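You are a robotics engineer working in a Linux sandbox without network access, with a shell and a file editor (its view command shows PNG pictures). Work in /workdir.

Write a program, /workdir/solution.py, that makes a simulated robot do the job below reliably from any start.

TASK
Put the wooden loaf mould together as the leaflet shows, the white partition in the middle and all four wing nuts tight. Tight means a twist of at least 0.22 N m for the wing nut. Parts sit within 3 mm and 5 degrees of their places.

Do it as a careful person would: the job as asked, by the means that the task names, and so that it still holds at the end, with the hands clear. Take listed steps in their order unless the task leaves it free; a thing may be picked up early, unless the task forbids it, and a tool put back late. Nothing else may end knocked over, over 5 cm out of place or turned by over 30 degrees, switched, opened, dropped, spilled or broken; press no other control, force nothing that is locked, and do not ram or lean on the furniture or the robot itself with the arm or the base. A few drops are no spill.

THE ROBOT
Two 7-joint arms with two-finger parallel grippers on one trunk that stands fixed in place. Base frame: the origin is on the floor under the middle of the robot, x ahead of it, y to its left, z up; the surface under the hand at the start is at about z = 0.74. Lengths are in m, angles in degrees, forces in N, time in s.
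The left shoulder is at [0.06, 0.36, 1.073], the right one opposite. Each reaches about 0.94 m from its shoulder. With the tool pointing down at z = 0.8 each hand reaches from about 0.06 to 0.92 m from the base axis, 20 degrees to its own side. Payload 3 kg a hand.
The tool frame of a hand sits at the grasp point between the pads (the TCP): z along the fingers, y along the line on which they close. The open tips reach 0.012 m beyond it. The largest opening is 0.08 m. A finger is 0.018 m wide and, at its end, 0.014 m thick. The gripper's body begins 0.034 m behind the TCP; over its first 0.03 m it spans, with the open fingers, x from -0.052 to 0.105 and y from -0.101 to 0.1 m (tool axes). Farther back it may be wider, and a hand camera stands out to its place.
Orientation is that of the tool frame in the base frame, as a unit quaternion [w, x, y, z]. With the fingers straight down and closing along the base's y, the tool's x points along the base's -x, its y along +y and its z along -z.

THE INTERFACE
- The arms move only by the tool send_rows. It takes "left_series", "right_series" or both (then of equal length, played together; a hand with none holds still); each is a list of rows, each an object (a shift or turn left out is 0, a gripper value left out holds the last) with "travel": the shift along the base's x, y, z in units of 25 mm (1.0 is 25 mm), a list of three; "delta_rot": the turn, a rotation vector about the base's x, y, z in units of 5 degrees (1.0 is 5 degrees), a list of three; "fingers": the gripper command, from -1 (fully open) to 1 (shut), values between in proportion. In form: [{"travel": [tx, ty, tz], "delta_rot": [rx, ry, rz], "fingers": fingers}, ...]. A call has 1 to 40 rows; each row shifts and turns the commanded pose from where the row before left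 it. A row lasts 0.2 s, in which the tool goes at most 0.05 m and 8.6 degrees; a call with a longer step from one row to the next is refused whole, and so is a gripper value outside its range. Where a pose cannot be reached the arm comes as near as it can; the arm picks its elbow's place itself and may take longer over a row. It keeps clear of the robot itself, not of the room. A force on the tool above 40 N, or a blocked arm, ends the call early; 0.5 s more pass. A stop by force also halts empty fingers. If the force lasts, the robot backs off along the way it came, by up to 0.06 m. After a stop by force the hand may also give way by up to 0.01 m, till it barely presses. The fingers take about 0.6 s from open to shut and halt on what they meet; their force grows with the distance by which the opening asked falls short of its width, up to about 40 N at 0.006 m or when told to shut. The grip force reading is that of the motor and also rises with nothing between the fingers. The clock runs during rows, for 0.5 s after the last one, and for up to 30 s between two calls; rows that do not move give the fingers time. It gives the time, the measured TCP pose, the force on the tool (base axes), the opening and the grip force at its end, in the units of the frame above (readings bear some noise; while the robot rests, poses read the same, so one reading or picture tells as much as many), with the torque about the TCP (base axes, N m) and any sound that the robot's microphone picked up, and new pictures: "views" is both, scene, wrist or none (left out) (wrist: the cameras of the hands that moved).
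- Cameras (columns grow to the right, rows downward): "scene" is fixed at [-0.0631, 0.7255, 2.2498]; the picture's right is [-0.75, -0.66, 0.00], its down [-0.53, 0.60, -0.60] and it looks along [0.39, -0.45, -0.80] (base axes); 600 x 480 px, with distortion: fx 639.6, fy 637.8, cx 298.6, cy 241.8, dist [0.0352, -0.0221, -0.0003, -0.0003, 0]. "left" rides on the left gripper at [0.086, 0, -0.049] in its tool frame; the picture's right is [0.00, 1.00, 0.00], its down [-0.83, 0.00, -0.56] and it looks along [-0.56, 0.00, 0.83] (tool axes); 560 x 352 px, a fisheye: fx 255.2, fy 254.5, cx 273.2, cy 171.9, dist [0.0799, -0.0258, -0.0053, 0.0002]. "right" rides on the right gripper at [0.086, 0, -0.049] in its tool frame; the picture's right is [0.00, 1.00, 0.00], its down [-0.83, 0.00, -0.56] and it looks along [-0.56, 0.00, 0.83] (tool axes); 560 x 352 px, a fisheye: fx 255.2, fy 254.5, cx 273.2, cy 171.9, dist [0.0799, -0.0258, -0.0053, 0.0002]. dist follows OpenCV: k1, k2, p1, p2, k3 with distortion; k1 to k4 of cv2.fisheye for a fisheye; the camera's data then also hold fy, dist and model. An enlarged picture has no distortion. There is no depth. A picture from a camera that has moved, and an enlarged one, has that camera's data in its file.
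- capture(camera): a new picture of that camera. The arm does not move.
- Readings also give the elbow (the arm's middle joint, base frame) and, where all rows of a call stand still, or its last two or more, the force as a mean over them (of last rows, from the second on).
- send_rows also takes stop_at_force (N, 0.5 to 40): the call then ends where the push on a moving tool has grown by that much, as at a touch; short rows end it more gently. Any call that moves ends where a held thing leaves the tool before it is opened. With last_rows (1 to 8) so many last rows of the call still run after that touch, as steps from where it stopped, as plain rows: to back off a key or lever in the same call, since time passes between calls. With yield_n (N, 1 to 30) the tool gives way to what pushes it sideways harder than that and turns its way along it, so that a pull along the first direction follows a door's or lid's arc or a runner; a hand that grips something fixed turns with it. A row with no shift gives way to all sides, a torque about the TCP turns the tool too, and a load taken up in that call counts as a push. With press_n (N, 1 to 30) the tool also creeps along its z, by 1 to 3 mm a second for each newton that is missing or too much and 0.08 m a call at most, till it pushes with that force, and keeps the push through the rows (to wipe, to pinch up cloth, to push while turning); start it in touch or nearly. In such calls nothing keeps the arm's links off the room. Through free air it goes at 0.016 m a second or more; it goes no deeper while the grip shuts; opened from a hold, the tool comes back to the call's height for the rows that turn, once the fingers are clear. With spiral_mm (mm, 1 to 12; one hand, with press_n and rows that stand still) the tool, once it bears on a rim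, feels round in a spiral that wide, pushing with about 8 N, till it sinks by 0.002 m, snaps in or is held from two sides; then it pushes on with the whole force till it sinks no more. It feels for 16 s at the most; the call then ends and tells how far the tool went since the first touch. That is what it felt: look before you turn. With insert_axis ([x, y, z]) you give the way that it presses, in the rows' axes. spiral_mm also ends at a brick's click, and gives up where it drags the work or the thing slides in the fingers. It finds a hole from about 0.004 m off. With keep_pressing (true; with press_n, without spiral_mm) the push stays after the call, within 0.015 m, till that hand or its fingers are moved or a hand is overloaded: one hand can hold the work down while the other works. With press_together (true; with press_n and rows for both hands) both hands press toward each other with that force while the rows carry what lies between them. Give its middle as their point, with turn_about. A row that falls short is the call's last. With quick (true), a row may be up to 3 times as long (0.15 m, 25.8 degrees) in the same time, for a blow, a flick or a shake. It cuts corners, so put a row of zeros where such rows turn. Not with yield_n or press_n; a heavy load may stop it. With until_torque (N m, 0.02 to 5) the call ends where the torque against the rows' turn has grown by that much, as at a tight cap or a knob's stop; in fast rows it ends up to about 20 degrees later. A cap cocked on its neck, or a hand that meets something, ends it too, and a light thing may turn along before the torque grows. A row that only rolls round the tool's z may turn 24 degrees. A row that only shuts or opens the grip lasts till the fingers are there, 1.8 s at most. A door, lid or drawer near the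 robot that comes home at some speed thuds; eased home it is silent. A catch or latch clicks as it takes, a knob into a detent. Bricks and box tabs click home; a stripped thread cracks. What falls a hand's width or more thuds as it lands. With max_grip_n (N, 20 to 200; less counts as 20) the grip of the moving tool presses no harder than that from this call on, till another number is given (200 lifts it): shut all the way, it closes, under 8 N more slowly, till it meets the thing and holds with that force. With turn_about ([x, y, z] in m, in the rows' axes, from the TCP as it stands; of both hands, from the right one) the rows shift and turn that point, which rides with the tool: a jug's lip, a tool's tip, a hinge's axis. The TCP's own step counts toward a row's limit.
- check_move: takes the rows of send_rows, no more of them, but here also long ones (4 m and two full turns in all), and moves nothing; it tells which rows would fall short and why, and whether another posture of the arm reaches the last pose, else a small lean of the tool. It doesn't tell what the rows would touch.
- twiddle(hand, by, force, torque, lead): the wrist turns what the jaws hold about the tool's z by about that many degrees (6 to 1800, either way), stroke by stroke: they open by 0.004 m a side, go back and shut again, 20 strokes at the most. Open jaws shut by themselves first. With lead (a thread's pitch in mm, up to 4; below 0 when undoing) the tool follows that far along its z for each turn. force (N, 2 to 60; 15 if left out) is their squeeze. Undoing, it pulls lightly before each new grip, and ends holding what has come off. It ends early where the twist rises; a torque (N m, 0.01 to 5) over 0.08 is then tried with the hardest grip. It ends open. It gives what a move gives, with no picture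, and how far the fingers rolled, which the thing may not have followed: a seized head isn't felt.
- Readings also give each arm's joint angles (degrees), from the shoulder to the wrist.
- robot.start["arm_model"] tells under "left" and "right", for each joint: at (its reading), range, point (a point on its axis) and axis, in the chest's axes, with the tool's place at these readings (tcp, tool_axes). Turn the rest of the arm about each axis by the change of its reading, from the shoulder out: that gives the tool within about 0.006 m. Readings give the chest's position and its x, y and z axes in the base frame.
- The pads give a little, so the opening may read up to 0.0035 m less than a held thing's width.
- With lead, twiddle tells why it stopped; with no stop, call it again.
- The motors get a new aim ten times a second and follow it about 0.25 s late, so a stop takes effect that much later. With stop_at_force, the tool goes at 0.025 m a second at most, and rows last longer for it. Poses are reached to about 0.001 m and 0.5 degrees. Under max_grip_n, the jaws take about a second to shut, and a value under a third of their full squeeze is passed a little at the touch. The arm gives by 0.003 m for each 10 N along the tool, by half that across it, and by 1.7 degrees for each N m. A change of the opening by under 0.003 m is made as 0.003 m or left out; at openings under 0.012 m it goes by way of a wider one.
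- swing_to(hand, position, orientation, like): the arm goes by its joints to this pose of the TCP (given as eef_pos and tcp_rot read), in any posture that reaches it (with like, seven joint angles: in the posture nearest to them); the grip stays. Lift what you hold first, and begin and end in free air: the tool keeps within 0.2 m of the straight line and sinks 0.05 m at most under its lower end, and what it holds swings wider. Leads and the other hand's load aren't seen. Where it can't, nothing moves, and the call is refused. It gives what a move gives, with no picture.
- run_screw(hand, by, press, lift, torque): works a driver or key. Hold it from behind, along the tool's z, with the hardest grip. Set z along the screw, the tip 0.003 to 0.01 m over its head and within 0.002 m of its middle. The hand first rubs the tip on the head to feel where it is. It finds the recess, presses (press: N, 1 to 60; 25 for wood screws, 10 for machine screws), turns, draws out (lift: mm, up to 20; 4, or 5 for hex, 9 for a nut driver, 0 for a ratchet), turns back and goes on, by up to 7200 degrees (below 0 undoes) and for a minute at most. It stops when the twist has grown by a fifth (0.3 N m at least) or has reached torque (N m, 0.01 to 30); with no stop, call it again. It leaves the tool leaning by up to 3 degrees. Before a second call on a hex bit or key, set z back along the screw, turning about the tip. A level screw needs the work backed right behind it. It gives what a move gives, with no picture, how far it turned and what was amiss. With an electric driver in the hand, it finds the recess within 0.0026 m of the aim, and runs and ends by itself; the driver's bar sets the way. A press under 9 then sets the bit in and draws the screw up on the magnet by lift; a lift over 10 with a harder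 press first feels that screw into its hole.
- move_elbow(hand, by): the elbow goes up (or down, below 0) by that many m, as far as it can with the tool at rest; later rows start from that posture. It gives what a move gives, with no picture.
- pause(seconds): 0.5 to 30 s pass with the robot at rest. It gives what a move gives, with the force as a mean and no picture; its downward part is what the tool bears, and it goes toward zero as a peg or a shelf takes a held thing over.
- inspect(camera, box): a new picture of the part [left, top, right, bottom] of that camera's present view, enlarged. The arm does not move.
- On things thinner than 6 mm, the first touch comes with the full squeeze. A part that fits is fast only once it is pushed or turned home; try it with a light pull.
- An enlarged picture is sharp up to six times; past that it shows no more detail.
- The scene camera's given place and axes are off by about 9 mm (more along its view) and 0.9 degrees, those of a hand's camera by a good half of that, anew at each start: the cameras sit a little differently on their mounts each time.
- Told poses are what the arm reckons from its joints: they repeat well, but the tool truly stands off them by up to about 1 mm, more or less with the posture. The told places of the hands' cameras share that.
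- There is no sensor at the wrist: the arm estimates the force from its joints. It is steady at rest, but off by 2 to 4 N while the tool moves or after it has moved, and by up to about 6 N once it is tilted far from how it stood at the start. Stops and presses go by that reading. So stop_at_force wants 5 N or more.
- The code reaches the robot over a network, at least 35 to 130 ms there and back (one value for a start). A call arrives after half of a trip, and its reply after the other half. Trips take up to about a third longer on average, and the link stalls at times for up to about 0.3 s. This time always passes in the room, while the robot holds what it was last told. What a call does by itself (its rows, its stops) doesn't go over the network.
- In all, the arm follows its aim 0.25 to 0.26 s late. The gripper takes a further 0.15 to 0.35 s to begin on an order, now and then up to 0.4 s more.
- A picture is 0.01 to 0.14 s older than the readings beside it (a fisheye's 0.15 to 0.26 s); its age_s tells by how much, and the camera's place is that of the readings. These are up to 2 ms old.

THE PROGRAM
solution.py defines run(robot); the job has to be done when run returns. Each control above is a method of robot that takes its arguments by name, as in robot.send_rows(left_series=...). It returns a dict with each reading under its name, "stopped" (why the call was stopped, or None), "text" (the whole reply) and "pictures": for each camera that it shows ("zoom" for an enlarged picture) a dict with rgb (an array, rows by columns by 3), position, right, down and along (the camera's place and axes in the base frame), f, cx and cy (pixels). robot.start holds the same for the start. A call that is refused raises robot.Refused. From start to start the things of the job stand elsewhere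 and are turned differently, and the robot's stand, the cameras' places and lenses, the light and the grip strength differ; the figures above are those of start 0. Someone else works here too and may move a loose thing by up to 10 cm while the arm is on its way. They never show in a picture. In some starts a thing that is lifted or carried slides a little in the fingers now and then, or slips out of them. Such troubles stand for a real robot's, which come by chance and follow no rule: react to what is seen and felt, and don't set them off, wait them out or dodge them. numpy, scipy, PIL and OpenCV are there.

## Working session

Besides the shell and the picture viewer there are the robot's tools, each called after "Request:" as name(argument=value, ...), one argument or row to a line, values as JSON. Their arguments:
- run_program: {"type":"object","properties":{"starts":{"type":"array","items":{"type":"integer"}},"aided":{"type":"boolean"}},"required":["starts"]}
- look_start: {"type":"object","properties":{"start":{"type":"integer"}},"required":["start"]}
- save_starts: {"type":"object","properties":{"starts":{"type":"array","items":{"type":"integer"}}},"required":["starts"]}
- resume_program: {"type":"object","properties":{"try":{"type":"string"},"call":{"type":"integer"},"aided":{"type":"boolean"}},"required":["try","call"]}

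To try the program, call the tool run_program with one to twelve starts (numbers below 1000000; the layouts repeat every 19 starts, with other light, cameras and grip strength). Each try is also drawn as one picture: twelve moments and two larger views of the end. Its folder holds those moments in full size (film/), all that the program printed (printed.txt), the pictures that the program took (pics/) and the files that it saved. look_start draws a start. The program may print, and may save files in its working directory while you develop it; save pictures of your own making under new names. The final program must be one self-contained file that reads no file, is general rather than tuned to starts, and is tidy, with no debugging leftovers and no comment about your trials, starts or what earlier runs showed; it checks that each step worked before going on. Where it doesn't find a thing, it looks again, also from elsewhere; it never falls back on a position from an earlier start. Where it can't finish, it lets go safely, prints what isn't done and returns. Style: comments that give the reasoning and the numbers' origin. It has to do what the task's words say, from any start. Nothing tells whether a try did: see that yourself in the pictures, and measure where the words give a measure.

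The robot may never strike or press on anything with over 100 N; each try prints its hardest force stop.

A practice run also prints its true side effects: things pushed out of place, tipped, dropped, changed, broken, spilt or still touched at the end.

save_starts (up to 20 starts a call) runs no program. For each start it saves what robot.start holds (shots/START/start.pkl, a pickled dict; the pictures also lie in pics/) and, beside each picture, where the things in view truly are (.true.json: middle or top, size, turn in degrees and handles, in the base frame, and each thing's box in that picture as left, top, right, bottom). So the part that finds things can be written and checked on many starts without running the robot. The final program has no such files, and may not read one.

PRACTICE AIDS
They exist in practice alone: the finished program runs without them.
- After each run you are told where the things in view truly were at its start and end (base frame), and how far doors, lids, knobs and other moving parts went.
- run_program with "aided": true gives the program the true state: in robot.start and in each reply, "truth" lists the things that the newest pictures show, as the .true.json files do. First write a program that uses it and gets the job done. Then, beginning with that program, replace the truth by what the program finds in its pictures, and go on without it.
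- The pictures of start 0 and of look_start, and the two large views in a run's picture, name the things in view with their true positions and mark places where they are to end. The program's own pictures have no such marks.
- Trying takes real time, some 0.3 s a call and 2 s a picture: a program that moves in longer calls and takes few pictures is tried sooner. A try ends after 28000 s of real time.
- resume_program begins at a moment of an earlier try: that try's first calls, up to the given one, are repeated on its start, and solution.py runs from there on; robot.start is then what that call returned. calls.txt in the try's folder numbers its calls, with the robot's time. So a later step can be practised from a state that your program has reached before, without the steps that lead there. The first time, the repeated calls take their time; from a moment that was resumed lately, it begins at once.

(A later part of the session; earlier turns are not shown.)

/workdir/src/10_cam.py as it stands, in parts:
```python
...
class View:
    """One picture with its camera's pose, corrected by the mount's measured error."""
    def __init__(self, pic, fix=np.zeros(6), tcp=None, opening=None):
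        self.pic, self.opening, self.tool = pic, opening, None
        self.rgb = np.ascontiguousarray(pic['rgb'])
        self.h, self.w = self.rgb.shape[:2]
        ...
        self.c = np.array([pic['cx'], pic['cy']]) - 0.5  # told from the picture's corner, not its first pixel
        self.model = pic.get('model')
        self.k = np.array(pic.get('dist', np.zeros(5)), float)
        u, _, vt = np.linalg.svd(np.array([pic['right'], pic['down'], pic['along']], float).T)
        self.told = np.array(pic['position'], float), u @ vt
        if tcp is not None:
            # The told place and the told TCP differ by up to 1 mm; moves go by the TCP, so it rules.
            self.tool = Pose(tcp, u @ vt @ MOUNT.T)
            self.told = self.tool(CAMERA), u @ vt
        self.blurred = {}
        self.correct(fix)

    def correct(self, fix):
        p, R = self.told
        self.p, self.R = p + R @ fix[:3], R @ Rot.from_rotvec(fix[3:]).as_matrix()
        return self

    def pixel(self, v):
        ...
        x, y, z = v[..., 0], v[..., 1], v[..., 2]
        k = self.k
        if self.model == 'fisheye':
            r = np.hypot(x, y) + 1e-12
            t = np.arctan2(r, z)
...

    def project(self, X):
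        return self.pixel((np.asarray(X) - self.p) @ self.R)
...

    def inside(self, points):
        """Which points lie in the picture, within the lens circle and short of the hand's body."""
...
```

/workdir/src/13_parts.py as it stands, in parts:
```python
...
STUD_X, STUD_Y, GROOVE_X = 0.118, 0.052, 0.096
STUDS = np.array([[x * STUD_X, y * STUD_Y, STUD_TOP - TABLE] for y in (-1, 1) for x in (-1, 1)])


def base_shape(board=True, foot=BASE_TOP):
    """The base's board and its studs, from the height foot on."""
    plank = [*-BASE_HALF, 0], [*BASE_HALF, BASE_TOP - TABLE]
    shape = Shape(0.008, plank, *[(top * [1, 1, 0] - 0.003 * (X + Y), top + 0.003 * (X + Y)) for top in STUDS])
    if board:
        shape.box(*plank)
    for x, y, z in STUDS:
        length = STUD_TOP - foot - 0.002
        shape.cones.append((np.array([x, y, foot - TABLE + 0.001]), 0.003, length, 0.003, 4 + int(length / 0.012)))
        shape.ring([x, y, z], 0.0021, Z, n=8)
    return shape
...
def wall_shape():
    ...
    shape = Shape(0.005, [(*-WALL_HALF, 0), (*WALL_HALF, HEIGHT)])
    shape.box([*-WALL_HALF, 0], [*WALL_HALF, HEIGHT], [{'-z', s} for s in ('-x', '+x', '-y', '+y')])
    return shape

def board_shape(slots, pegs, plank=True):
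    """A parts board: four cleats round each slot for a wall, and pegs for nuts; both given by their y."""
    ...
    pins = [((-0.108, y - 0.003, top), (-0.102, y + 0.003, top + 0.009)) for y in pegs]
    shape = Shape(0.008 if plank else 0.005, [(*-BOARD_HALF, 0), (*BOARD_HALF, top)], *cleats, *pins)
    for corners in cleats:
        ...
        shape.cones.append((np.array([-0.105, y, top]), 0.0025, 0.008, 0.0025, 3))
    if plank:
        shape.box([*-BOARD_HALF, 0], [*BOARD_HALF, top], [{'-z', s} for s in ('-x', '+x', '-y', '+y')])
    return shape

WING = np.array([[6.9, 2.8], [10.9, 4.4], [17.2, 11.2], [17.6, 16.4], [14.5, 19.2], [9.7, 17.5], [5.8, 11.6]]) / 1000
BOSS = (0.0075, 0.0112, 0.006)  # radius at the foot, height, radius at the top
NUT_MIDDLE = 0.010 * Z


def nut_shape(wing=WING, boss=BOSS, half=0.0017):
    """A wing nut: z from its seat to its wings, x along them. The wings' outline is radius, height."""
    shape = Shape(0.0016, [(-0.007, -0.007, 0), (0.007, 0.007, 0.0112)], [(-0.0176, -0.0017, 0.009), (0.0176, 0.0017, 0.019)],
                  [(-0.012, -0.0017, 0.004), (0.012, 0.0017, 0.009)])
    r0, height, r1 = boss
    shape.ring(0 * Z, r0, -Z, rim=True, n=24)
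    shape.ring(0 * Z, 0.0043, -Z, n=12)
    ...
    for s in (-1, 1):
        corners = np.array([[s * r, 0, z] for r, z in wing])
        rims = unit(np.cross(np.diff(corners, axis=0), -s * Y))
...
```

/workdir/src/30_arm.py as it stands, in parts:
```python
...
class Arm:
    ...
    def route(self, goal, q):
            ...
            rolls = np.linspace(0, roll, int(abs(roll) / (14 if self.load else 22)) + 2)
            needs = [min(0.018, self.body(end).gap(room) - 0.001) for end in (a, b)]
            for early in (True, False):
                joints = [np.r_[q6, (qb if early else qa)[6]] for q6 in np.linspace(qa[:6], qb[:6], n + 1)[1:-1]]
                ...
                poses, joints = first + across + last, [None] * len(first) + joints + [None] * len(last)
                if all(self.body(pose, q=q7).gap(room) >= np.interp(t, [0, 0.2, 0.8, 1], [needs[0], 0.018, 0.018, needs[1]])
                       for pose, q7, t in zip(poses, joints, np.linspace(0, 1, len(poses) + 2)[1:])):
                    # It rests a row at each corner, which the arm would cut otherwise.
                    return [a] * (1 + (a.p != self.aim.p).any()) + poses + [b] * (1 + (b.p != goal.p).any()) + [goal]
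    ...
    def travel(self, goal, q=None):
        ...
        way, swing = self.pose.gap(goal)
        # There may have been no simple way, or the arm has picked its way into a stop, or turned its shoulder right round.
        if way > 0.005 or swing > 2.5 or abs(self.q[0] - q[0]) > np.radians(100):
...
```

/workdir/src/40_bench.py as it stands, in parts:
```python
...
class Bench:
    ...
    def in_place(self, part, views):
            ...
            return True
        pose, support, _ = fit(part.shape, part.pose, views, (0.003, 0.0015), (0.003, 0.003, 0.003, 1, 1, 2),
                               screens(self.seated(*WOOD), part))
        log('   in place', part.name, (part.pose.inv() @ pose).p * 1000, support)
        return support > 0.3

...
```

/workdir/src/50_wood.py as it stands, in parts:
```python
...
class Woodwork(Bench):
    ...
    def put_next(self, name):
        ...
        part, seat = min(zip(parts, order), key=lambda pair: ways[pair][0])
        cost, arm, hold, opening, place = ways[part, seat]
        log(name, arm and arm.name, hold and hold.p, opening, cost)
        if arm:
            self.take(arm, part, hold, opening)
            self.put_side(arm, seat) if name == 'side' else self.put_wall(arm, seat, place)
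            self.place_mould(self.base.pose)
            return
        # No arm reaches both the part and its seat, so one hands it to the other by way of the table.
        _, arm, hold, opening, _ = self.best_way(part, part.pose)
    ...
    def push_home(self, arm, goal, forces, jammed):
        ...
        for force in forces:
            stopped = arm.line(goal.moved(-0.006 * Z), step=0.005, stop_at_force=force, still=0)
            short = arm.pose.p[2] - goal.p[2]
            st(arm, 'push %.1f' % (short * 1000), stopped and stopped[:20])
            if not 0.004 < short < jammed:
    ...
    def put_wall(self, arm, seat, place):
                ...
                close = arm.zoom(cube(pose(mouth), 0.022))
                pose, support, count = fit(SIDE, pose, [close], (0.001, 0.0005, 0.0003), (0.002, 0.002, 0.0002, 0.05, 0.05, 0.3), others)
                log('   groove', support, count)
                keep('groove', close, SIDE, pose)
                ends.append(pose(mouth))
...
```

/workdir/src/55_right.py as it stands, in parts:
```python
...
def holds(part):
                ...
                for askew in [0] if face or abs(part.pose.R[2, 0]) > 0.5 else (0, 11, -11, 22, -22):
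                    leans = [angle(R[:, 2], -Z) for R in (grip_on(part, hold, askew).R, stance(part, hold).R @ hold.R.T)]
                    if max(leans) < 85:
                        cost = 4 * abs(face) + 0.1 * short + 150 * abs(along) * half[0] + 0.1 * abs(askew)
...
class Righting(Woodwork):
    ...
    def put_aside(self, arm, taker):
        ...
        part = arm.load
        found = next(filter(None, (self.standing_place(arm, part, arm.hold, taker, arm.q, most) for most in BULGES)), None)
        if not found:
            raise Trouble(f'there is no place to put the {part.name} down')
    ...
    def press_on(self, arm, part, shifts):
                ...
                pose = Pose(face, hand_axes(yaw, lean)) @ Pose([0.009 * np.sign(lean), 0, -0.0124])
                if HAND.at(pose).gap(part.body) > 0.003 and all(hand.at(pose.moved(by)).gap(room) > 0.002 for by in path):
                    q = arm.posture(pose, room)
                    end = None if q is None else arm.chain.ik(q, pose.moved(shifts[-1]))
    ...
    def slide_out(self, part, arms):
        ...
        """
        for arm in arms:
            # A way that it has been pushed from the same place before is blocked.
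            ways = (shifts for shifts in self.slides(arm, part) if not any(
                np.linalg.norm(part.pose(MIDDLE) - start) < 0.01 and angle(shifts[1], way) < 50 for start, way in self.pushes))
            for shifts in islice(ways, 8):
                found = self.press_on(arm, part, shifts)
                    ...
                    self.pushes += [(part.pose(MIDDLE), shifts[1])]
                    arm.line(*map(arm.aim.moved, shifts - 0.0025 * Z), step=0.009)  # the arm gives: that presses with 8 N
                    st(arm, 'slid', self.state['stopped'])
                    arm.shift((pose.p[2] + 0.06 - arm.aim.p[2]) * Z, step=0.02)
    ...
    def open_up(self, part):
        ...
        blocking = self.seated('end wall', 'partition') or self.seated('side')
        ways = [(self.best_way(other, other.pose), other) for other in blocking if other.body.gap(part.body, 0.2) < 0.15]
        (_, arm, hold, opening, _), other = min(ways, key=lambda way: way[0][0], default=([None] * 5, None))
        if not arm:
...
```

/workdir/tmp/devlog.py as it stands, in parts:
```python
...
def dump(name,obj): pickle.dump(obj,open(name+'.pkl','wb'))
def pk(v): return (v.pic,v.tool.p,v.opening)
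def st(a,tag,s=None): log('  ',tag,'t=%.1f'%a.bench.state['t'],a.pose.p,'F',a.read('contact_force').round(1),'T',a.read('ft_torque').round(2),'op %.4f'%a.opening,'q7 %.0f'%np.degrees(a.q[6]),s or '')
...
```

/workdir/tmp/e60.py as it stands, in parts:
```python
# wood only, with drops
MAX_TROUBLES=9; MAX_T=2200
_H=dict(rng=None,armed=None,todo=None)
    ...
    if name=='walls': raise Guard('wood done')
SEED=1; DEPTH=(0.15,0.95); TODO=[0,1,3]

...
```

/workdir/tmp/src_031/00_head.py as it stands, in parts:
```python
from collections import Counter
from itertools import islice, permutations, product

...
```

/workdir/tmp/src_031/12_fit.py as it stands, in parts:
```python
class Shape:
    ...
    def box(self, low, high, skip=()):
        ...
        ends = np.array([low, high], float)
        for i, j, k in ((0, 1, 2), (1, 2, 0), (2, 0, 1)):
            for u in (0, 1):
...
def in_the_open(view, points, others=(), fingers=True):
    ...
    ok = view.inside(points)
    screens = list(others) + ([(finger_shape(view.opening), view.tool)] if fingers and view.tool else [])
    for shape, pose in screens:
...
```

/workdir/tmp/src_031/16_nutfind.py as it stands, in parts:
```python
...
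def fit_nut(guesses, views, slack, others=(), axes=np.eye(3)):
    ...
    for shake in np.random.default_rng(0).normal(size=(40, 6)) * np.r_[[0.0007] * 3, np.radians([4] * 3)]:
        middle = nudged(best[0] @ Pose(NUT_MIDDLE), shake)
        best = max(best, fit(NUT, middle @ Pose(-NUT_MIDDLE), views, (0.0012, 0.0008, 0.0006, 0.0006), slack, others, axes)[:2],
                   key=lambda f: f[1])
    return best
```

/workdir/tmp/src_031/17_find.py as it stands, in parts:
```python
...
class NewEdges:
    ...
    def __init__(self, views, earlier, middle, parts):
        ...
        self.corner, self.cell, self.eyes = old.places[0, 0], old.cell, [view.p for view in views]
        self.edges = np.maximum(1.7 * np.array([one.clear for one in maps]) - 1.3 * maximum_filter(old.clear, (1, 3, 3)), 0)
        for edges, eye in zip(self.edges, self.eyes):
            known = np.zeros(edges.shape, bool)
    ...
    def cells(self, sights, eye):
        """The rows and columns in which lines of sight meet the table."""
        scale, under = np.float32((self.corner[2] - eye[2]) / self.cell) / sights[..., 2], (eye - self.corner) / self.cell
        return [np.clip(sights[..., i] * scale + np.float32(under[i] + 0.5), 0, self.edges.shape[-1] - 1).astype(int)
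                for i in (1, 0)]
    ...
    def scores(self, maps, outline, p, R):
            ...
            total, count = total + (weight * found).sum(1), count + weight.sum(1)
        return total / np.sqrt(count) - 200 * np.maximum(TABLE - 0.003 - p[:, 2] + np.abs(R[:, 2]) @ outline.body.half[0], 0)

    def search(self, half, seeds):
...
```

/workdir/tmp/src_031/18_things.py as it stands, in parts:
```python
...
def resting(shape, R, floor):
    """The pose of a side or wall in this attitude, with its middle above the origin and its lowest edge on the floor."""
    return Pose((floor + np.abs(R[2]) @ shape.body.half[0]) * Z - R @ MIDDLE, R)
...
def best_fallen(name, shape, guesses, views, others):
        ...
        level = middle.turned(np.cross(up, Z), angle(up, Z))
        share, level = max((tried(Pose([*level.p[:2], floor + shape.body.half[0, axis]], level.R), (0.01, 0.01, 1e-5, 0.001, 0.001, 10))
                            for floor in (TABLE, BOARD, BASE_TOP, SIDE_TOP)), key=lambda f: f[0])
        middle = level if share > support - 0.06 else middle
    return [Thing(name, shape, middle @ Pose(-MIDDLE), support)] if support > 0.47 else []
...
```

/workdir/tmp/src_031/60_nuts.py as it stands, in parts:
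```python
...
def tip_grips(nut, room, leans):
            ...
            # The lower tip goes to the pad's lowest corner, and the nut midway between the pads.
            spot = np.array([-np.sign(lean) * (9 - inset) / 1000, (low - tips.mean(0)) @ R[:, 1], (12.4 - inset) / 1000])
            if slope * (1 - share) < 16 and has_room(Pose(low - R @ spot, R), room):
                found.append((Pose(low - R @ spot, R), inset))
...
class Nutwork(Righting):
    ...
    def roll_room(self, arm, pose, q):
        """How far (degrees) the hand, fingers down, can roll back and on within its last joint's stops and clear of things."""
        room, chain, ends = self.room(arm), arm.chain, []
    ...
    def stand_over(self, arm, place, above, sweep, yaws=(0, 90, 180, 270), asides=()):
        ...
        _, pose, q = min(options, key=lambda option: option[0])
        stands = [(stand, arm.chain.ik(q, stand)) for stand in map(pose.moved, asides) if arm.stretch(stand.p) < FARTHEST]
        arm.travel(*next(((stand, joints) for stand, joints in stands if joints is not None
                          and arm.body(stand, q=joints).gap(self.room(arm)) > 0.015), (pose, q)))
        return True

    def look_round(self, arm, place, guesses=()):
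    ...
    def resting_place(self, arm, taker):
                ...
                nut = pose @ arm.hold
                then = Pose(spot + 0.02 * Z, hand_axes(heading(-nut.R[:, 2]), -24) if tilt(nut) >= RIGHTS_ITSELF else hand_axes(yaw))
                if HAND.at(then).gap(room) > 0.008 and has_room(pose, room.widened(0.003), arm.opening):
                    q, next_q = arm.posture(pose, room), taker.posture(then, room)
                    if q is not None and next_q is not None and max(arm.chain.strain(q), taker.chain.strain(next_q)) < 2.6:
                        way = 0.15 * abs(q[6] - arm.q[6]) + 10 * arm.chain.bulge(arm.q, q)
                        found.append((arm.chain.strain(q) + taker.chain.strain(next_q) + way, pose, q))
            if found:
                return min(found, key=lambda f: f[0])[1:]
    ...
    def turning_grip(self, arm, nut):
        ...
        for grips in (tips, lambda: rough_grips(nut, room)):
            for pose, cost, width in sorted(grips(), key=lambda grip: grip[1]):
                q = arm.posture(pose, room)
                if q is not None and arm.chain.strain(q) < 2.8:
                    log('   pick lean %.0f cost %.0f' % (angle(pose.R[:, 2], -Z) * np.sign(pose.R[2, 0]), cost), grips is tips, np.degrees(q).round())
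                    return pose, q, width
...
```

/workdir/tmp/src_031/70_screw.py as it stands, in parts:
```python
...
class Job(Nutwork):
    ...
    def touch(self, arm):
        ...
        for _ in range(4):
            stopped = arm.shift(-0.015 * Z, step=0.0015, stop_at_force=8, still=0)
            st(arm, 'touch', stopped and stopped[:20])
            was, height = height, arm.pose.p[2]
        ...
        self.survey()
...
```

```bash
cd /workdir; cat > tmp/edit1.py <<'E'
exec(open('/workdir/tmp/ed.py').read())
sub('10_cam.py','''        self.pic, self.opening, self.tool = pic, opening, None
''','''        self.opening = opening
        self.dbg = pic
''')
sub('10_cam.py','''    """One picture with its camera's pose, corrected by the mount's measured error."""
    def __init__(self, pic, fix=np.zeros(6), tcp=None, opening=None):''','''    """A hand camera's picture, whole or enlarged, with the camera's pose corrected by the mount's measured error."""
    def __init__(self, pic, fix, tcp, opening):''')
sub('10_cam.py','''        self.model = pic.get('model')
        self.k = np.array(pic.get('dist', np.zeros(5)), float)
        u, _, vt = np.linalg.svd(np.array([pic['right'], pic['down'], pic['along']], float).T)
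        self.told = np.array(pic['position'], float), u @ vt
        if tcp is not None:
            # The told place and the told TCP differ by up to 1 mm; moves go by the TCP, so it rules.
            self.tool = Pose(tcp, u @ vt @ MOUNT.T)
            self.told = self.tool(CAMERA), u @ vt
        self.blurred = {}
''','''        self.fisheye, self.k = pic.get('model') == 'fisheye', pic.get('dist')
        # The camera's told place and the told TCP differ by up to 1 mm; moves go by the TCP, so it rules.
        u, _, vt = np.linalg.svd(np.array([pic['right'], pic['down'], pic['along']], float).T)
        self.tool = Pose(tcp, u @ vt @ MOUNT.T)
        self.blurred = {}
''')
sub('10_cam.py','''        p, R = self.told
        self.p, self.R = p + R @ fix[:3], R @ Rot.from_rotvec(fix[3:]).as_matrix()
        return self
''','''        R = self.tool.R @ MOUNT
        self.p, self.R = self.tool(CAMERA) + R @ fix[:3], R @ Rot.from_rotvec(fix[3:]).as_matrix()
        return self

    def stretch(self, slant):
        """The fisheye's distortion so far (radians) off its axis; the lens circle ends before 1.3."""
        t2, k = np.minimum(slant, 1.3) ** 2, self.k
        return 1 + t2 * (k[0] + t2 * (k[1] + t2 * (k[2] + t2 * k[3])))
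''')
s=open('/workdir/src/10_cam.py').read()
a=s.index("        k = self.k\n        if self.model == 'fisheye':\n            r = np.hypot"); b=s.index("        else:\n            s = 1 /")
s=s[:a]+'''        if self.fisheye:
            r = np.hypot(x, y) + 1e-12
            slant = np.arctan2(r, z)
            s = slant * self.stretch(slant) / r
'''+s[b:]
a=s.index("    def project(self, X)"); b=s.index("    def inside(")
s=s[:a]+'''    def project(self, points):
        return self.pixel((np.asarray(points) - self.p) @ self.R)

    def bearing(self, uv):
        """Unit rays of a whole picture's pixels in the camera's own axes."""
        m = (np.asarray(uv, float) - self.c) / self.f
        slant = r = np.linalg.norm(m, axis=-1, keepdims=True) + 1e-12
        for _ in range(8):
            slant = r / self.stretch(slant)
        return np.concatenate([m / r * np.sin(slant), np.cos(slant)], -1)

'''+s[b:]
open('/workdir/src/10_cam.py','w').write(s)
sub('12_fit.py','if fingers and view.tool else','if fingers else')
sub('12_fit.py','for i, j, k in ((0, 1, 2), (1, 2, 0), (2, 0, 1)):','for j, k in ((1, 2), (2, 0), (0, 1)):')
sub('13_parts.py','''    shape = Shape(0.0016, [(-0.007, -0.007, 0), (0.007, 0.007, 0.0112)], [(-0.0176, -0.0017, 0.009), (0.0176, 0.0017, 0.019)],
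                  [(-0.012, -0.0017, 0.004), (0.012, 0.0017, 0.009)])
    r0, height, r1 = boss
''','''    r0, height, r1, half = 0.0075, 0.0112, 0.006, 0.0017  # the boss's radii and height; half a wing's thickness
    shape = Shape(0.0016, [(-0.007, -0.007, 0), (0.007, 0.007, height)],
                  [(-0.0176, -half, 0.009), (0.0176, half, 0.019)], [(-0.012, -half, 0.004), (0.012, half, 0.009)])
''')
sub('13_parts.py','''BOSS = (0.0075, 0.0112, 0.006)  # radius at the foot, height, radius at the top
''','')
sub('13_parts.py','def nut_shape(wing=WING, boss=BOSS, half=0.0017):','def nut_shape():')
sub('13_parts.py',"The wings' outline is radius, height.","WING is a wing's outline, as radius and height.")
sub('13_parts.py','for r, z in wing]','for r, z in WING]')
sub('13_parts.py','''def base_shape(board=True, foot=BASE_TOP):
    """The base's board and its studs, from the height foot on."""''','''def base_shape():
    """The base's plank and its four M6 studs."""''')
sub('13_parts.py','''    if board:
        shape.box(*plank)
    for x, y, z in STUDS:
        length = STUD_TOP - foot - 0.002
        shape.cones.append((np.array([x, y, foot - TABLE + 0.001]), 0.003, length, 0.003, 4 + int(length / 0.012)))
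''','''    shape.box(*plank)
    for x, y, z in STUDS:
        shape.cones.append((np.array([x, y, BASE_TOP - TABLE + 0.001]), 0.003, STUD_TOP - BASE_TOP - 0.002, 0.003, 10))
''')
sub('13_parts.py','def board_shape(slots, pegs, plank=True):','def board_shape(slots, pegs):')
sub('13_parts.py','Shape(0.008 if plank else 0.005, ','Shape(0.008, ')
sub('13_parts.py','''    if plank:
        shape.box([*-BOARD_HALF, 0], [*BOARD_HALF, top], [{'-z', s} for s in ('-x', '+x', '-y', '+y')])
''','''    shape.box([*-BOARD_HALF, 0], [*BOARD_HALF, top], FOOT)
''')
sub('13_parts.py',"[{'-z', s} for s in ('-x', '+x', '-y', '+y')])","FOOT)",2)
sub('13_parts.py','''for y in (-1, 1) for x in (-1, 1)])

''','''for y in (-1, 1) for x in (-1, 1)])
FOOT = [{'-z', face} for face in ('-x', '+x', '-y', '+y')]  # a box's lowest edges, which are lost in its shadow

''')
sub('16_nutfind.py','''        middle = nudged(best[0] @ Pose(NUT_MIDDLE), shake)
        best = max(best, fit(NUT, middle @ Pose(-NUT_MIDDLE), views, (0.0012, 0.0008, 0.0006, 0.0006), slack, others, axes)[:2],
                   key=lambda f: f[1])
''','''        shaken = nudged(best[0] @ Pose(NUT_MIDDLE), shake) @ Pose(-NUT_MIDDLE)
        again = fit(NUT, shaken, views, (0.0012, 0.0008, 0.0006, 0.0006), slack, others, axes)[:2]
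        best = max(best, again, key=lambda f: f[1])
''')
sub('17_find.py','''        self.edges = np.maximum(1.7 * np.array([one.clear for one in maps]) - 1.3 * maximum_filter(old.clear, (1, 3, 3)), 0)
''','''        # A map of one view counts its edges by 1 / 1.7; the old ones are taken out generously.
        before = 1.3 * maximum_filter(old.clear, (1, 3, 3))
        self.edges = np.maximum(1.7 * np.array([one.clear for one in maps]) - before, 0)
''')
sub('17_find.py','''        scale, under = np.float32((self.corner[2] - eye[2]) / self.cell) / sights[..., 2], (eye - self.corner) / self.cell
''','''        under = (eye - self.corner) / self.cell
        scale = np.float32(-under[2]) / sights[..., 2]
''')
sub('17_find.py','''        return total / np.sqrt(count) - 200 * np.maximum(TABLE - 0.003 - p[:, 2] + np.abs(R[:, 2]) @ outline.body.half[0], 0)
''','''        sunk = TABLE - 0.003 - p[:, 2] + np.abs(R[:, 2]) @ outline.body.half[0]
        return total / np.sqrt(count) - 200 * np.maximum(sunk, 0)
''')
sub('18_things.py','"""The pose of a side or wall in this attitude, with its middle above the origin and its lowest edge on the floor."""','"""A side or wall in this attitude, with its middle above the origin and its lowest edge on the floor."""')
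sub('18_things.py','''        share, level = max((tried(Pose([*level.p[:2], floor + shape.body.half[0, axis]], level.R), (0.01, 0.01, 1e-5, 0.001, 0.001, 10))
                            for floor in (TABLE, BOARD, BASE_TOP, SIDE_TOP)), key=lambda f: f[0])
''','''        laid = [Pose([*level.p[:2], floor + shape.body.half[0, axis]], level.R)
                for floor in (TABLE, BOARD, BASE_TOP, SIDE_TOP)]
        share, level = max((tried(pose, (0.01, 0.01, 1e-5, 0.001, 0.001, 10)) for pose in laid), key=lambda f: f[0])
''')
sub('30_arm.py','''            needs = [min(0.018, self.body(end).gap(room) - 0.001) for end in (a, b)]
''','''            near_a, near_b = (min(0.018, self.body(end).gap(room) - 0.001) for end in (a, b))
''')
sub('30_arm.py','''                if all(self.body(pose, q=q7).gap(room) >= np.interp(t, [0, 0.2, 0.8, 1], [needs[0], 0.018, 0.018, needs[1]])
                       for pose, q7, t in zip(poses, joints, np.linspace(0, 1, len(poses) + 2)[1:])):
''','''                needs = np.interp(np.linspace(0, 1, len(poses) + 2), [0, 0.2, 0.8, 1], [near_a, 0.018, 0.018, near_b])
                if all(self.body(pose, q=q7).gap(room) >= need for pose, q7, need in zip(poses, joints, needs[1:])):
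''')
sub('30_arm.py',"# There may have been no simple way, or the arm has picked its way into a stop, or turned its shoulder right round.","# There was no simple way, or the arm has picked its way into a stop, or has turned its shoulder right round.")
sub('40_bench.py','''        pose, support, _ = fit(part.shape, part.pose, views, (0.003, 0.0015), (0.003, 0.003, 0.003, 1, 1, 2),
                               screens(self.seated(*WOOD), part))
        log('   in place', part.name, (part.pose.inv() @ pose).p * 1000, support)
''','''        others = screens(self.seated(*WOOD), part)
        support = fit(part.shape, part.pose, views, (0.003, 0.0015), (0.003, 0.003, 0.003, 1, 1, 2), others)[1]
        log('   in place', part.name, support)
''')
sub('50_wood.py','''        cost, arm, hold, opening, place = ways[part, seat]
        log(name, arm and arm.name, hold and hold.p, opening, cost)
''','''        _, arm, hold, opening, place = ways[part, seat]
        log(name, arm and arm.name, hold and hold.p, opening, _)
''')
sub('50_wood.py','''            self.put_side(arm, seat) if name == 'side' else self.put_wall(arm, seat, place)
            self.place_mould(self.base.pose)
            return
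''','''            if name == 'side':
                self.put_side(arm, seat)
            else:
                self.put_wall(arm, seat, place)
            return self.place_mould(self.base.pose)
''')
sub('50_wood.py','''            stopped = arm.line(goal.moved(-0.006 * Z), step=0.005, stop_at_force=force, still=0)
''','''            arm.line(goal.moved(-0.006 * Z), step=0.005, stop_at_force=force, still=0)
''')
sub('50_wood.py',"st(arm, 'push %.1f' % (short * 1000), stopped and stopped[:20])","st(arm, 'push %.1f' % (short * 1000), (self.state['stopped'] or '')[:20])")
sub('50_wood.py','''                pose, support, count = fit(SIDE, pose, [close], (0.001, 0.0005, 0.0003), (0.002, 0.002, 0.0002, 0.05, 0.05, 0.3), others)
                log('   groove', support, count)
''','''                slack = 0.002, 0.002, 0.0002, 0.05, 0.05, 0.3
                pose = fit(SIDE, pose, [close], (0.001, 0.0005, 0.0003), slack, others)[0]
''')
sub('55_right.py','''                    leans = [angle(R[:, 2], -Z) for R in (grip_on(part, hold, askew).R, stance(part, hold).R @ hold.R.T)]
''','''                    hands = grip_on(part, hold, askew), stance(part, hold) @ hold.inv()
                    leans = [180 - tilt(hand) for hand in hands]
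''')
sub('55_right.py','''        found = next(filter(None, (self.standing_place(arm, part, arm.hold, taker, arm.q, most) for most in BULGES)), None)
''','''        places = (self.standing_place(arm, part, arm.hold, taker, arm.q, most) for most in BULGES)
        found = next(filter(None, places), None)
''')
sub('55_right.py','''                if HAND.at(pose).gap(part.body) > 0.003 and all(hand.at(pose.moved(by)).gap(room) > 0.002 for by in path):
''','''                if (HAND.at(pose).gap(part.body) > 0.003
                        and all(hand.at(pose.moved(by)).gap(room) > 0.002 for by in path)):
''')
sub('55_right.py','''        for arm in arms:
            # A way that it has been pushed from the same place before is blocked.
            ways = (shifts for shifts in self.slides(arm, part) if not any(
                np.linalg.norm(part.pose(MIDDLE) - start) < 0.01 and angle(shifts[1], way) < 50 for start, way in self.pushes))
''','''        # If it has been pushed from this place before, that way is blocked.
        blocked = [way for start, way in self.pushes if np.linalg.norm(part.pose(MIDDLE) - start) < 0.01]
        for arm in arms:
            ways = (shifts for shifts in self.slides(arm, part) if all(angle(shifts[1], way) > 50 for way in blocked))
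''')
sub('55_right.py','''                    arm.line(*map(arm.aim.moved, shifts - 0.0025 * Z), step=0.009)  # the arm gives: that presses with 8 N
''','''                    arm.line(*map(arm.aim.moved, shifts - 0.0025 * Z), step=0.009)  # 8 N, by the arm's give
''')
sub('55_right.py','''        ways = [(self.best_way(other, other.pose), other) for other in blocking if other.body.gap(part.body, 0.2) < 0.15]
''','''        near = [other for other in blocking if other.body.gap(part.body, 0.2) < 0.15]
        ways = [(self.best_way(other, other.pose), other) for other in near]
''')
sub('60_nuts.py','''            spot = np.array([-np.sign(lean) * (9 - inset) / 1000, (low - tips.mean(0)) @ R[:, 1], (12.4 - inset) / 1000])
''','''            spot = np.array([-np.sign(lean) * (9 - inset), 1000 * (low - tips.mean(0)) @ R[:, 1], 12.4 - inset]) / 1000
''')
sub('60_nuts.py','"""How far (degrees) the hand, fingers down, can roll back and on within its last joint\'s stops and clear of things."""','"""How far (degrees) the hand, fingers down, can roll back and on: within its stops, and clear of things."""')
sub('60_nuts.py','''        stands = [(stand, arm.chain.ik(q, stand)) for stand in map(pose.moved, asides) if arm.stretch(stand.p) < FARTHEST]
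        arm.travel(*next(((stand, joints) for stand, joints in stands if joints is not None
                          and arm.body(stand, q=joints).gap(self.room(arm)) > 0.015), (pose, q)))
        return True
''','''        for stand in map(pose.moved, asides):
            joints = arm.chain.ik(q, stand) if arm.stretch(stand.p) < FARTHEST else None
            if joints is not None and arm.body(stand, q=joints).gap(self.room(arm)) > 0.015:
                pose, q = stand, joints
                break
        arm.travel(pose, q)
        return True
''')
sub('60_nuts.py','''                then = Pose(spot + 0.02 * Z, hand_axes(heading(-nut.R[:, 2]), -24) if tilt(nut) >= RIGHTS_ITSELF else hand_axes(yaw))
''','''                axes = hand_axes(yaw) if tilt(nut) < RIGHTS_ITSELF else hand_axes(heading(-nut.R[:, 2]), -24)
                then = Pose(spot + 0.02 * Z, axes)
''')
sub('60_nuts.py','''                    if q is not None and next_q is not None and max(arm.chain.strain(q), taker.chain.strain(next_q)) < 2.6:
                        way = 0.15 * abs(q[6] - arm.q[6]) + 10 * arm.chain.bulge(arm.q, q)
                        found.append((arm.chain.strain(q) + taker.chain.strain(next_q) + way, pose, q))
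''','''                    if q is not None and next_q is not None:
                        strains = arm.chain.strain(q), taker.chain.strain(next_q)
                        way = 0.15 * abs(q[6] - arm.q[6]) + 10 * arm.chain.bulge(arm.q, q)
                        if max(strains) < 2.6:
                            found.append((sum(strains) + way, pose, q))
''')
sub('60_nuts.py',"for pose, cost, width in sorted(grips()","for pose, _, width in sorted(grips()")
sub('60_nuts.py',"np.sign(pose.R[2, 0]), cost)","np.sign(pose.R[2, 0]), _)")
sub('70_screw.py',"            stopped = arm.shift(-0.015 * Z, step=0.0015","            arm.shift(-0.015 * Z, step=0.0015")
sub('70_screw.py',"st(arm, 'touch', stopped and stopped[:20])","st(arm, 'touch', (self.state['stopped'] or '')[:20])")
sub('70_screw.py',"pose, support, count = max(fits, key=lambda f: f[1] * min(f[2], 20))","pose, support, _ = max(fits, key=lambda f: f[1] * min(f[2], 20))")
sub('70_screw.py',"* 1000, support, count, sorted","* 1000, support, _, sorted")
sub('70_screw.py','''            top = self.find_stud(view, np.r_[(self.base.pose @ seat).p[:2], nut.p[2] + STUD_TOP - SIDE_TOP], [(NUT, nut)])
''','''            guess = np.r_[(self.base.pose @ seat).p[:2], nut.p[2] + STUD_TOP - SIDE_TOP]
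            top = self.find_stud(view, guess, [(NUT, nut)])
''')
sub('70_screw.py','"""Take an upright nut by its tips, set it onto a stud and give it its first half turn, if the wrist has room."""','"""Take an upright nut by its tips, set it onto a stud and give it up to half a turn."""')
sub('70_screw.py','''        nut, seat = min(zip(nuts, order), key=lambda pair: (pair[0].support < 0.14, way(*pair)[0]))  # doubtful ones last
''','''        # What hardly looked like a nut in the survey comes last.
        nut, seat = min(zip(nuts, order), key=lambda pair: (pair[0].support < 0.14, way(*pair)[0]))
''')
sub('70_screw.py','"""Look the table over, and do the wooden parts in the leaflet\'s order or, if they are all in place, the nuts."""','"""Look the table over; then do the wooden parts in the leaflet\'s order or, if all are in place, the nuts."""')
E
python tmp/edit1.py; sed -i 's/return (v.pic,/return (v.dbg,/; s/v.model==.fisheye./v.fisheye/' tmp/devlog.py; python tmp/final.py; python tmp/t73.py 031_start13 7 2>&1 | tail -2
```

```text
UNUSED const _
UNDEFINED []
2458 lines 128621 chars
   FALLEN end wall [ 0.6227,-0.0992, 0.745 ] [0.,1.,0.] 0.7522
 | NONE picks [0, 0] SLIDE right [-0.16  0.01  0.  ] n14 lean 30 4s
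```

```bash
cd /workdir; cat > tmp/edit1.py <<'E'
exec(open('/workdir/tmp/ed.py').read())
sub('00_head.py','''from collections import Counter
''','''"""Put the wooden loaf mould together: both sides, both end walls, the partition and four tight wing nuts.

The hand cameras look the table over and calibrate themselves on what they see. Parts are found by fitting
their edges, and are looked at again before each grip and each insertion. Whenever a step doesn't work, the
table is looked over anew, what has fallen is stood up, and the job goes on from what is seen.
Lengths are in m, forces in N, and angles in degrees but for the joints', which are in radians.
"""
from collections import Counter
''')
E
python tmp/edit1.py; sed -i 's/^SEED=1; DEPTH=(0.15,0.95); TODO=\[0,1,3\]/SEED=2; DEPTH=(0.1,0.9); TODO=[2,3,4]/; s/MAX_TROUBLES=9; MAX_T=2200/MAX_TROUBLES=12; MAX_T=2400/' tmp/e60.py; tmp/mk.sh tmp/e60.py; tail -n 12 solution.py | head -5
```

```text
_cp=checkpoint
def checkpoint(j,name):
    _cp(j,name)
    if name=='walls': raise Guard('wood done')
SEED=2; DEPTH=(0.1,0.9); TODO=[2,3,4]
```

Request:
run_program(
  starts=[13,17,1,5,8,10,15,18],
  aided=true,
)

```text
start 13: the program ran to its end; ended at 910 s after 515 calls; force stops 0; side effects: none; picture: runs/032_start13/film.png
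truly, at the start (base frame, m): studded base board middle [0.678, 0.002, 0.786], turned -10.0 degrees; grooved side middle [0.604, 0.239, 0.779], turned 176.0 degrees; end wall middle [0.725, 0.356, 0.779], turned -96.0 degrees; grooved side middle [0.615, -0.192, 0.779], turned 5.0 degrees; end wall middle [0.662, -0.265, 0.779], turned -85.0 degrees; loaf partition middle [0.668, -0.335, 0.779], turned -85.0 degrees; wing nut middle [0.637, 0.385, 0.752], turned 58.0 degrees; wing nut middle [0.786, 0.39, 0.752], turned 133.0 degrees; wing nut middle [0.509, -0.292, 0.752], turned 82.0 degrees; wing nut middle [0.523, -0.337, 0.756], turned -10.0 degrees; right mould parts board middle [0.621, -0.264, 0.749], turned -85.0 degrees; left mould parts board middle [0.682, 0.33, 0.749], turned -96.0 degrees
truly, at the end (base frame, m): studded base board middle [0.64, 0.007, 0.786], turned -11.0 degrees; grooved side middle [0.649, 0.059, 0.79], turned 169.0 degrees; end wall middle [0.544, 0.025, 0.79], turned -11.0 degrees; grooved side middle [0.629, -0.044, 0.79], turned -11.0 degrees; end wall middle [0.733, -0.012, 0.79], turned 169.0 degrees; loaf partition middle [0.638, 0.007, 0.79], turned 169.0 degrees; wing nut middle [0.636, 0.384, 0.752], turned 58.0 degrees; wing nut middle [0.785, 0.391, 0.752], turned 133.0 degrees; wing nut middle [0.509, -0.292, 0.752], turned 82.0 degrees; wing nut middle [0.523, -0.337, 0.756], turned -10.0 degrees; right mould parts board middle [0.621, -0.264, 0.749], turned -85.0 degrees; left mould parts board middle [0.682, 0.33, 0.749], turned -96.0 degrees; loaf mould leaflet middle [0.993, 0.076, 0.873], turned -80.0 degrees

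start 17: the program ran to its end; ended at 1448 s after 803 calls; force stops 0; side effects: none; picture: runs/032_start17/film.png
truly, at the start (base frame, m): studded base board middle [0.674, -0.002, 0.786], turned -26.0 degrees; grooved side middle [0.676, 0.209, 0.779], turned -1.0 degrees; end wall middle [0.719, 0.311, 0.779], turned -91.0 degrees; grooved side middle [0.676, -0.205, 0.779], turned -7.0 degrees; end wall middle [0.706, -0.287, 0.779], turned -97.0 degrees; loaf partition middle [0.697, -0.356, 0.779], turned -97.0 degrees; wing nut middle [0.633, 0.327, 0.752], turned 53.0 degrees; wing nut middle [0.67, 0.388, 0.752], turned -16.0 degrees; wing nut middle [0.506, -0.266, 0.747], turned 157.0 degrees; wing nut middle [0.554, -0.328, 0.756], turned -22.0 degrees; right mould parts board middle [0.666, -0.277, 0.749], turned -97.0 degrees; left mould parts board middle [0.678, 0.281, 0.749], turned -91.0 degrees
truly, at the end (base frame, m): studded base board middle [0.636, -0.024, 0.786], turned -26.0 degrees; grooved side middle [0.708, 0.199, 0.779], turned -180.0 degrees; end wall middle [0.647, 0.126, 0.773], turned -120.0 degrees; grooved side middle [0.614, -0.188, 0.779], turned 0.0 degrees; end wall middle [0.703, -0.239, 0.779], turned -90.0 degrees; loaf partition middle [0.589, -0.121, 0.748], turned 83.0 degrees; wing nut middle [0.633, 0.327, 0.752], turned 53.0 degrees; wing nut middle [0.67, 0.388, 0.752], turned -16.0 degrees; wing nut middle [0.506, -0.266, 0.747], turned 157.0 degrees; wing nut middle [0.554, -0.328, 0.756], turned -22.0 degrees; right mould parts board middle [0.667, -0.277, 0.749], turned -97.0 degrees

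start 1: the program ran to its end; ended at 1036 s after 571 calls; force stops 0; side effects: none; picture: runs/032_start1/film.png
truly, at the start (base frame, m): studded base board middle [0.715, 0.079, 0.786], turned -97.0 degrees; grooved side middle [0.674, 0.306, 0.779], turned -4.0 degrees; end wall middle [0.722, 0.405, 0.779], turned -94.0 degrees; grooved side middle [0.636, -0.142, 0.779], turned 3.0 degrees; end wall middle [0.68, -0.217, 0.779], turned -87.0 degrees; loaf partition middle [0.683, -0.287, 0.779], turned -87.0 degrees; wing nut middle [0.761, 0.454, 0.752], turned -58.0 degrees; wing nut middle [0.659, 0.484, 0.752], turned 180.0 degrees; wing nut middle [0.498, -0.202, 0.752], turned -42.0 degrees; wing nut middle [0.561, -0.219, 0.752], turned -133.0 degrees; right mould parts board middle [0.64, -0.214, 0.749], turned -87.0 degrees; left mould parts board middle [0.679, 0.378, 0.749], turned -94.0 degrees
truly, at the end (base frame, m): studded base board middle [0.716, 0.078, 0.786], turned -96.0 degrees; grooved side middle [0.768, 0.071, 0.79], turned 83.0 degrees; end wall middle [0.726, 0.173, 0.79], turned -96.0 degrees; grooved side middle [0.663, 0.083, 0.79], turned -97.0 degrees; end wall middle [0.703, -0.018, 0.79], turned -96.0 degrees; loaf partition middle [0.714, 0.077, 0.79], turned 84.0 degrees; wing nut middle [0.76, 0.455, 0.752], turned -58.0 degrees; wing nut middle [0.659, 0.484, 0.752], turned 180.0 degrees; wing nut middle [0.498, -0.202, 0.752], turned -42.0 degrees; wing nut middle [0.562, -0.221, 0.752], turned -135.0 degrees; loaf mould leaflet middle [1.005, 0.026, 0.873], turned -81.0 degrees; right mould parts board middle [0.64, -0.214, 0.749], turned -87.0 degrees; left mould parts board middle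 [0.679, 0.378, 0.749], turned -94.0 degrees

start 5: the program ran to its end; ended at 491 s after 280 calls; force stops 0; side effects: none; picture: runs/032_start5/film.png
truly, at the start (base frame, m): studded base board middle [0.698, 0.058, 0.786], turned -86.0 degrees; grooved side middle [0.725, 0.422, 0.779], turned 177.0 degrees; end wall middle [0.7, 0.386, 0.779], turned -93.0 degrees; grooved side middle [0.671, -0.162, 0.779], turned -3.0 degrees; end wall middle [0.706, -0.242, 0.779], turned -93.0 degrees; loaf partition middle [0.702, -0.311, 0.779], turned -93.0 degrees; wing nut middle [0.541, 0.396, 0.752], turned 176.0 degrees; wing nut middle [0.736, 0.473, 0.746], turned -98.0 degrees; wing nut middle [0.507, -0.138, 0.747], turned -78.0 degrees; wing nut middle [0.617, -0.254, 0.752], turned 151.0 degrees; left mould parts board middle [0.659, 0.359, 0.749], turned -93.0 degrees; right mould parts board middle [0.666, -0.234, 0.749], turned -93.0 degrees
truly, at the end (base frame, m): studded base board middle [0.7, 0.058, 0.786], turned -86.0 degrees; grooved side middle [0.576, 0.054, 0.773], turned 90.0 degrees; end wall middle [0.68, 0.216, 0.757], turned 94.0 degrees; grooved side middle [0.687, 0.315, 0.779], turned 0.0 degrees; end wall middle [0.706, -0.242, 0.779], turned -93.0 degrees; loaf partition middle [0.702, -0.311, 0.779], turned -93.0 degrees; wing nut middle [0.539, 0.396, 0.752], turned 176.0 degrees; wing nut middle [0.736, 0.473, 0.746], turned -98.0 degrees; wing nut middle [0.507, -0.138, 0.747], turned -78.0 degrees; wing nut middle [0.617, -0.254, 0.752], turned 151.0 degrees; right mould parts board middle [0.666, -0.234, 0.749], turned -93.0 degrees

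start 8: the program ran to its end; ended at 1045 s after 596 calls; force stops 0; side effects: none; picture: runs/032_start8/film.png
truly, at the start (base frame, m): studded base board middle [0.571, 0.087, 0.786], turned 80.0 degrees; grooved side middle [0.495, 0.32, 0.779], turned -2.0 degrees; end wall middle [0.538, 0.421, 0.779], turned -92.0 degrees; grooved side middle [0.51, -0.166, 0.779], turned -8.0 degrees; end wall middle [0.539, -0.248, 0.779], turned -98.0 degrees; loaf partition middle [0.529, -0.317, 0.779], turned -98.0 degrees; wing nut middle [0.421, 0.24, 0.746], turned 104.0 degrees; wing nut middle [0.428, 0.516, 0.746], turned 52.0 degrees; wing nut middle [0.633, -0.244, 0.752], turned 161.0 degrees; wing nut middle [0.428, -0.321, 0.752], turned -38.0 degrees; right mould parts board middle [0.5, -0.238, 0.749], turned -98.0 degrees; loaf mould leaflet middle [0.832, 0.192, 0.873], turned -76.0 degrees; left mould parts board middle [0.497, 0.392, 0.749], turned -92.0 degrees
truly, at the end (base frame, m): studded base board middle [0.559, 0.089, 0.786], turned 80.0 degrees; grooved side middle [0.609, 0.079, 0.79], turned 80.0 degrees; end wall middle [0.576, 0.183, 0.79], turned 80.0 degrees; grooved side middle [0.507, 0.097, 0.79], turned -100.0 degrees; end wall middle [0.541, -0.006, 0.79], turned -100.0 degrees; loaf partition middle [0.557, 0.088, 0.79], turned -100.0 degrees; wing nut middle [0.42, 0.241, 0.746], turned 104.0 degrees; wing nut middle [0.428, 0.516, 0.746], turned 52.0 degrees; wing nut middle [0.633, -0.244, 0.752], turned 161.0 degrees; wing nut middle [0.428, -0.321, 0.752], turned -38.0 degrees; loaf mould leaflet middle [0.832, 0.192, 0.873], turned -76.0 degrees; left mould parts board middle [0.497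, 0.392, 0.749], turned -92.0 degrees; right mould parts board middle [0.5, -0.238, 0.749], turned -98.0 degrees

start 10: the program ran to its end; ended at 763 s after 459 calls; force stops 0; side effects: none; picture: runs/032_start10/film.png
truly, at the start (base frame, m): studded base board middle [0.622, -0.049, 0.786], turned 89.0 degrees; grooved side middle [0.463, 0.139, 0.779], turned -113.0 degrees; end wall middle [0.615, 0.29, 0.779], turned -90.0 degrees; grooved side middle [0.602, -0.286, 0.779], turned -13.0 degrees; end wall middle [0.624, -0.37, 0.779], turned -103.0 degrees; loaf partition middle [0.609, -0.438, 0.779], turned -103.0 degrees; wing nut middle [0.707, 0.279, 0.752], turned 21.0 degrees; wing nut middle [0.703, 0.329, 0.752], turned 153.0 degrees; wing nut middle [0.455, -0.161, 0.746], turned -19.0 degrees; wing nut middle [0.533, -0.377, 0.752], turned 30.0 degrees; right mould parts board middle [0.586, -0.356, 0.749], turned -103.0 degrees; left mould parts board middle [0.574, 0.26, 0.749], turned -90.0 degrees
truly, at the end (base frame, m): studded base board middle [0.622, -0.049, 0.786], turned 89.0 degrees; grooved side middle [0.57, -0.049, 0.79], turned -91.0 degrees; end wall middle [0.625, 0.046, 0.79], turned -91.0 degrees; grooved side middle [0.675, -0.052, 0.79], turned 89.0 degrees; end wall middle [0.618, -0.146, 0.79], turned 89.0 degrees; loaf partition middle [0.621, -0.051, 0.79], turned -91.0 degrees; wing nut middle [0.708, 0.279, 0.752], turned 21.0 degrees; wing nut middle [0.704, 0.328, 0.752], turned 153.0 degrees; wing nut middle [0.455, -0.161, 0.746], turned -19.0 degrees; wing nut middle [0.533, -0.377, 0.752], turned 30.0 degrees; loaf mould leaflet middle [0.925, -0.145, 0.873], turned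 -90.0 degrees; right mould parts board middle [0.586, -0.356, 0.749], turned -103.0 degrees; left mould parts board middle [0.574, 0.26, 0.749], turned -90.0 degrees

start 15: the program ran to its end; ended at 862 s after 490 calls; force stops 0; side effects: none; picture: runs/032_start15/film.png
truly, at the start (base frame, m): studded base board middle [0.53, 0.145, 0.786], turned 14.0 degrees; grooved side middle [0.491, 0.34, 0.779], turned -168.0 degrees; end wall middle [0.56, 0.445, 0.779], turned -81.0 degrees; grooved side middle [0.504, -0.122, 0.779], turned 11.0 degrees; end wall middle [0.508, -0.198, 0.779], turned -81.0 degrees; loaf partition middle [0.519, -0.267, 0.779], turned -81.0 degrees; wing nut middle [0.366, 0.374, 0.746], turned 158.0 degrees; wing nut middle [0.469, 0.432, 0.752], turned -28.0 degrees; wing nut middle [0.347, -0.246, 0.752], turned 15.0 degrees; wing nut middle [0.385, -0.314, 0.752], turned -155.0 degrees; left mould parts board middle [0.525, 0.409, 0.749], turned -81.0 degrees; right mould parts board middle [0.468, -0.199, 0.749], turned -81.0 degrees; loaf mould leaflet middle [0.848, 0.067, 0.873], turned -88.0 degrees
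truly, at the end (base frame, m): studded base board middle [0.528, 0.145, 0.786], turned 14.0 degrees; grooved side middle [0.515, 0.196, 0.79], turned -166.0 degrees; end wall middle [0.62, 0.168, 0.79], turned 14.0 degrees; grooved side middle [0.54, 0.094, 0.79], turned 14.0 degrees; end wall middle [0.434, 0.122, 0.79], turned -166.0 degrees; loaf partition middle [0.527, 0.146, 0.79], turned 14.0 degrees; wing nut middle [0.366, 0.375, 0.746], turned 158.0 degrees; wing nut middle [0.469, 0.432, 0.752], turned -28.0 degrees; wing nut middle [0.347, -0.246, 0.752], turned 15.0 degrees; wing nut middle [0.385, -0.314, 0.752], turned -155.0 degrees; left mould parts board middle [0.525, 0.409, 0.749], turned -81.0 degrees; loaf mould leaflet middle [0.848, 0.067, 0.873], turned -88.0 degrees; right mould parts board middle [0.468, -0.199, 0.749], turned -81.0 degrees

start 18: the program ran to its end; ended at 887 s after 525 calls; force stops 0; side effects: none; picture: runs/032_start18/film.png
truly, at the start (base frame, m): studded base board middle [0.608, 0.086, 0.786], turned 86.0 degrees; grooved side middle [0.582, 0.359, 0.779], turned 179.0 degrees; end wall middle [0.523, 0.439, 0.779], turned -89.0 degrees; grooved side middle [0.461, -0.13, 0.779], turned 5.0 degrees; end wall middle [0.507, -0.203, 0.779], turned -85.0 degrees; loaf partition middle [0.512, -0.273, 0.779], turned -85.0 degrees; wing nut middle [0.372, 0.299, 0.751], turned 22.0 degrees; wing nut middle [0.377, 0.499, 0.752], turned 145.0 degrees; wing nut middle [0.361, -0.205, 0.756], turned 10.0 degrees; wing nut middle [0.367, -0.259, 0.752], turned 18.0 degrees; left mould parts board middle [0.483, 0.409, 0.749], turned -89.0 degrees; right mould parts board middle [0.467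, -0.201, 0.749], turned -85.0 degrees; loaf mould leaflet middle [0.835, 0.009, 0.873], turned -92.0 degrees
truly, at the end (base frame, m): studded base board middle [0.583, 0.089, 0.786], turned 87.0 degrees; grooved side middle [0.634, 0.085, 0.79], turned 87.0 degrees; end wall middle [0.588, 0.184, 0.79], turned 87.0 degrees; grooved side middle [0.53, 0.091, 0.79], turned -93.0 degrees; end wall middle [0.576, -0.008, 0.79], turned 87.0 degrees; loaf partition middle [0.581, 0.088, 0.79], turned 87.0 degrees; wing nut middle [0.372, 0.299, 0.751], turned 22.0 degrees; wing nut middle [0.377, 0.499, 0.752], turned 145.0 degrees; wing nut middle [0.361, -0.205, 0.756], turned 10.0 degrees; wing nut middle [0.367, -0.259, 0.752], turned 18.0 degrees; loaf mould leaflet middle [0.835, 0.009, 0.873], turned -92.0 degrees; right mould parts board middle [0.467, -0.202, 0.749], turned -85.0 degrees; left mould parts board middle [0.483, 0.409, 0.749], turned -89.0 degrees
```

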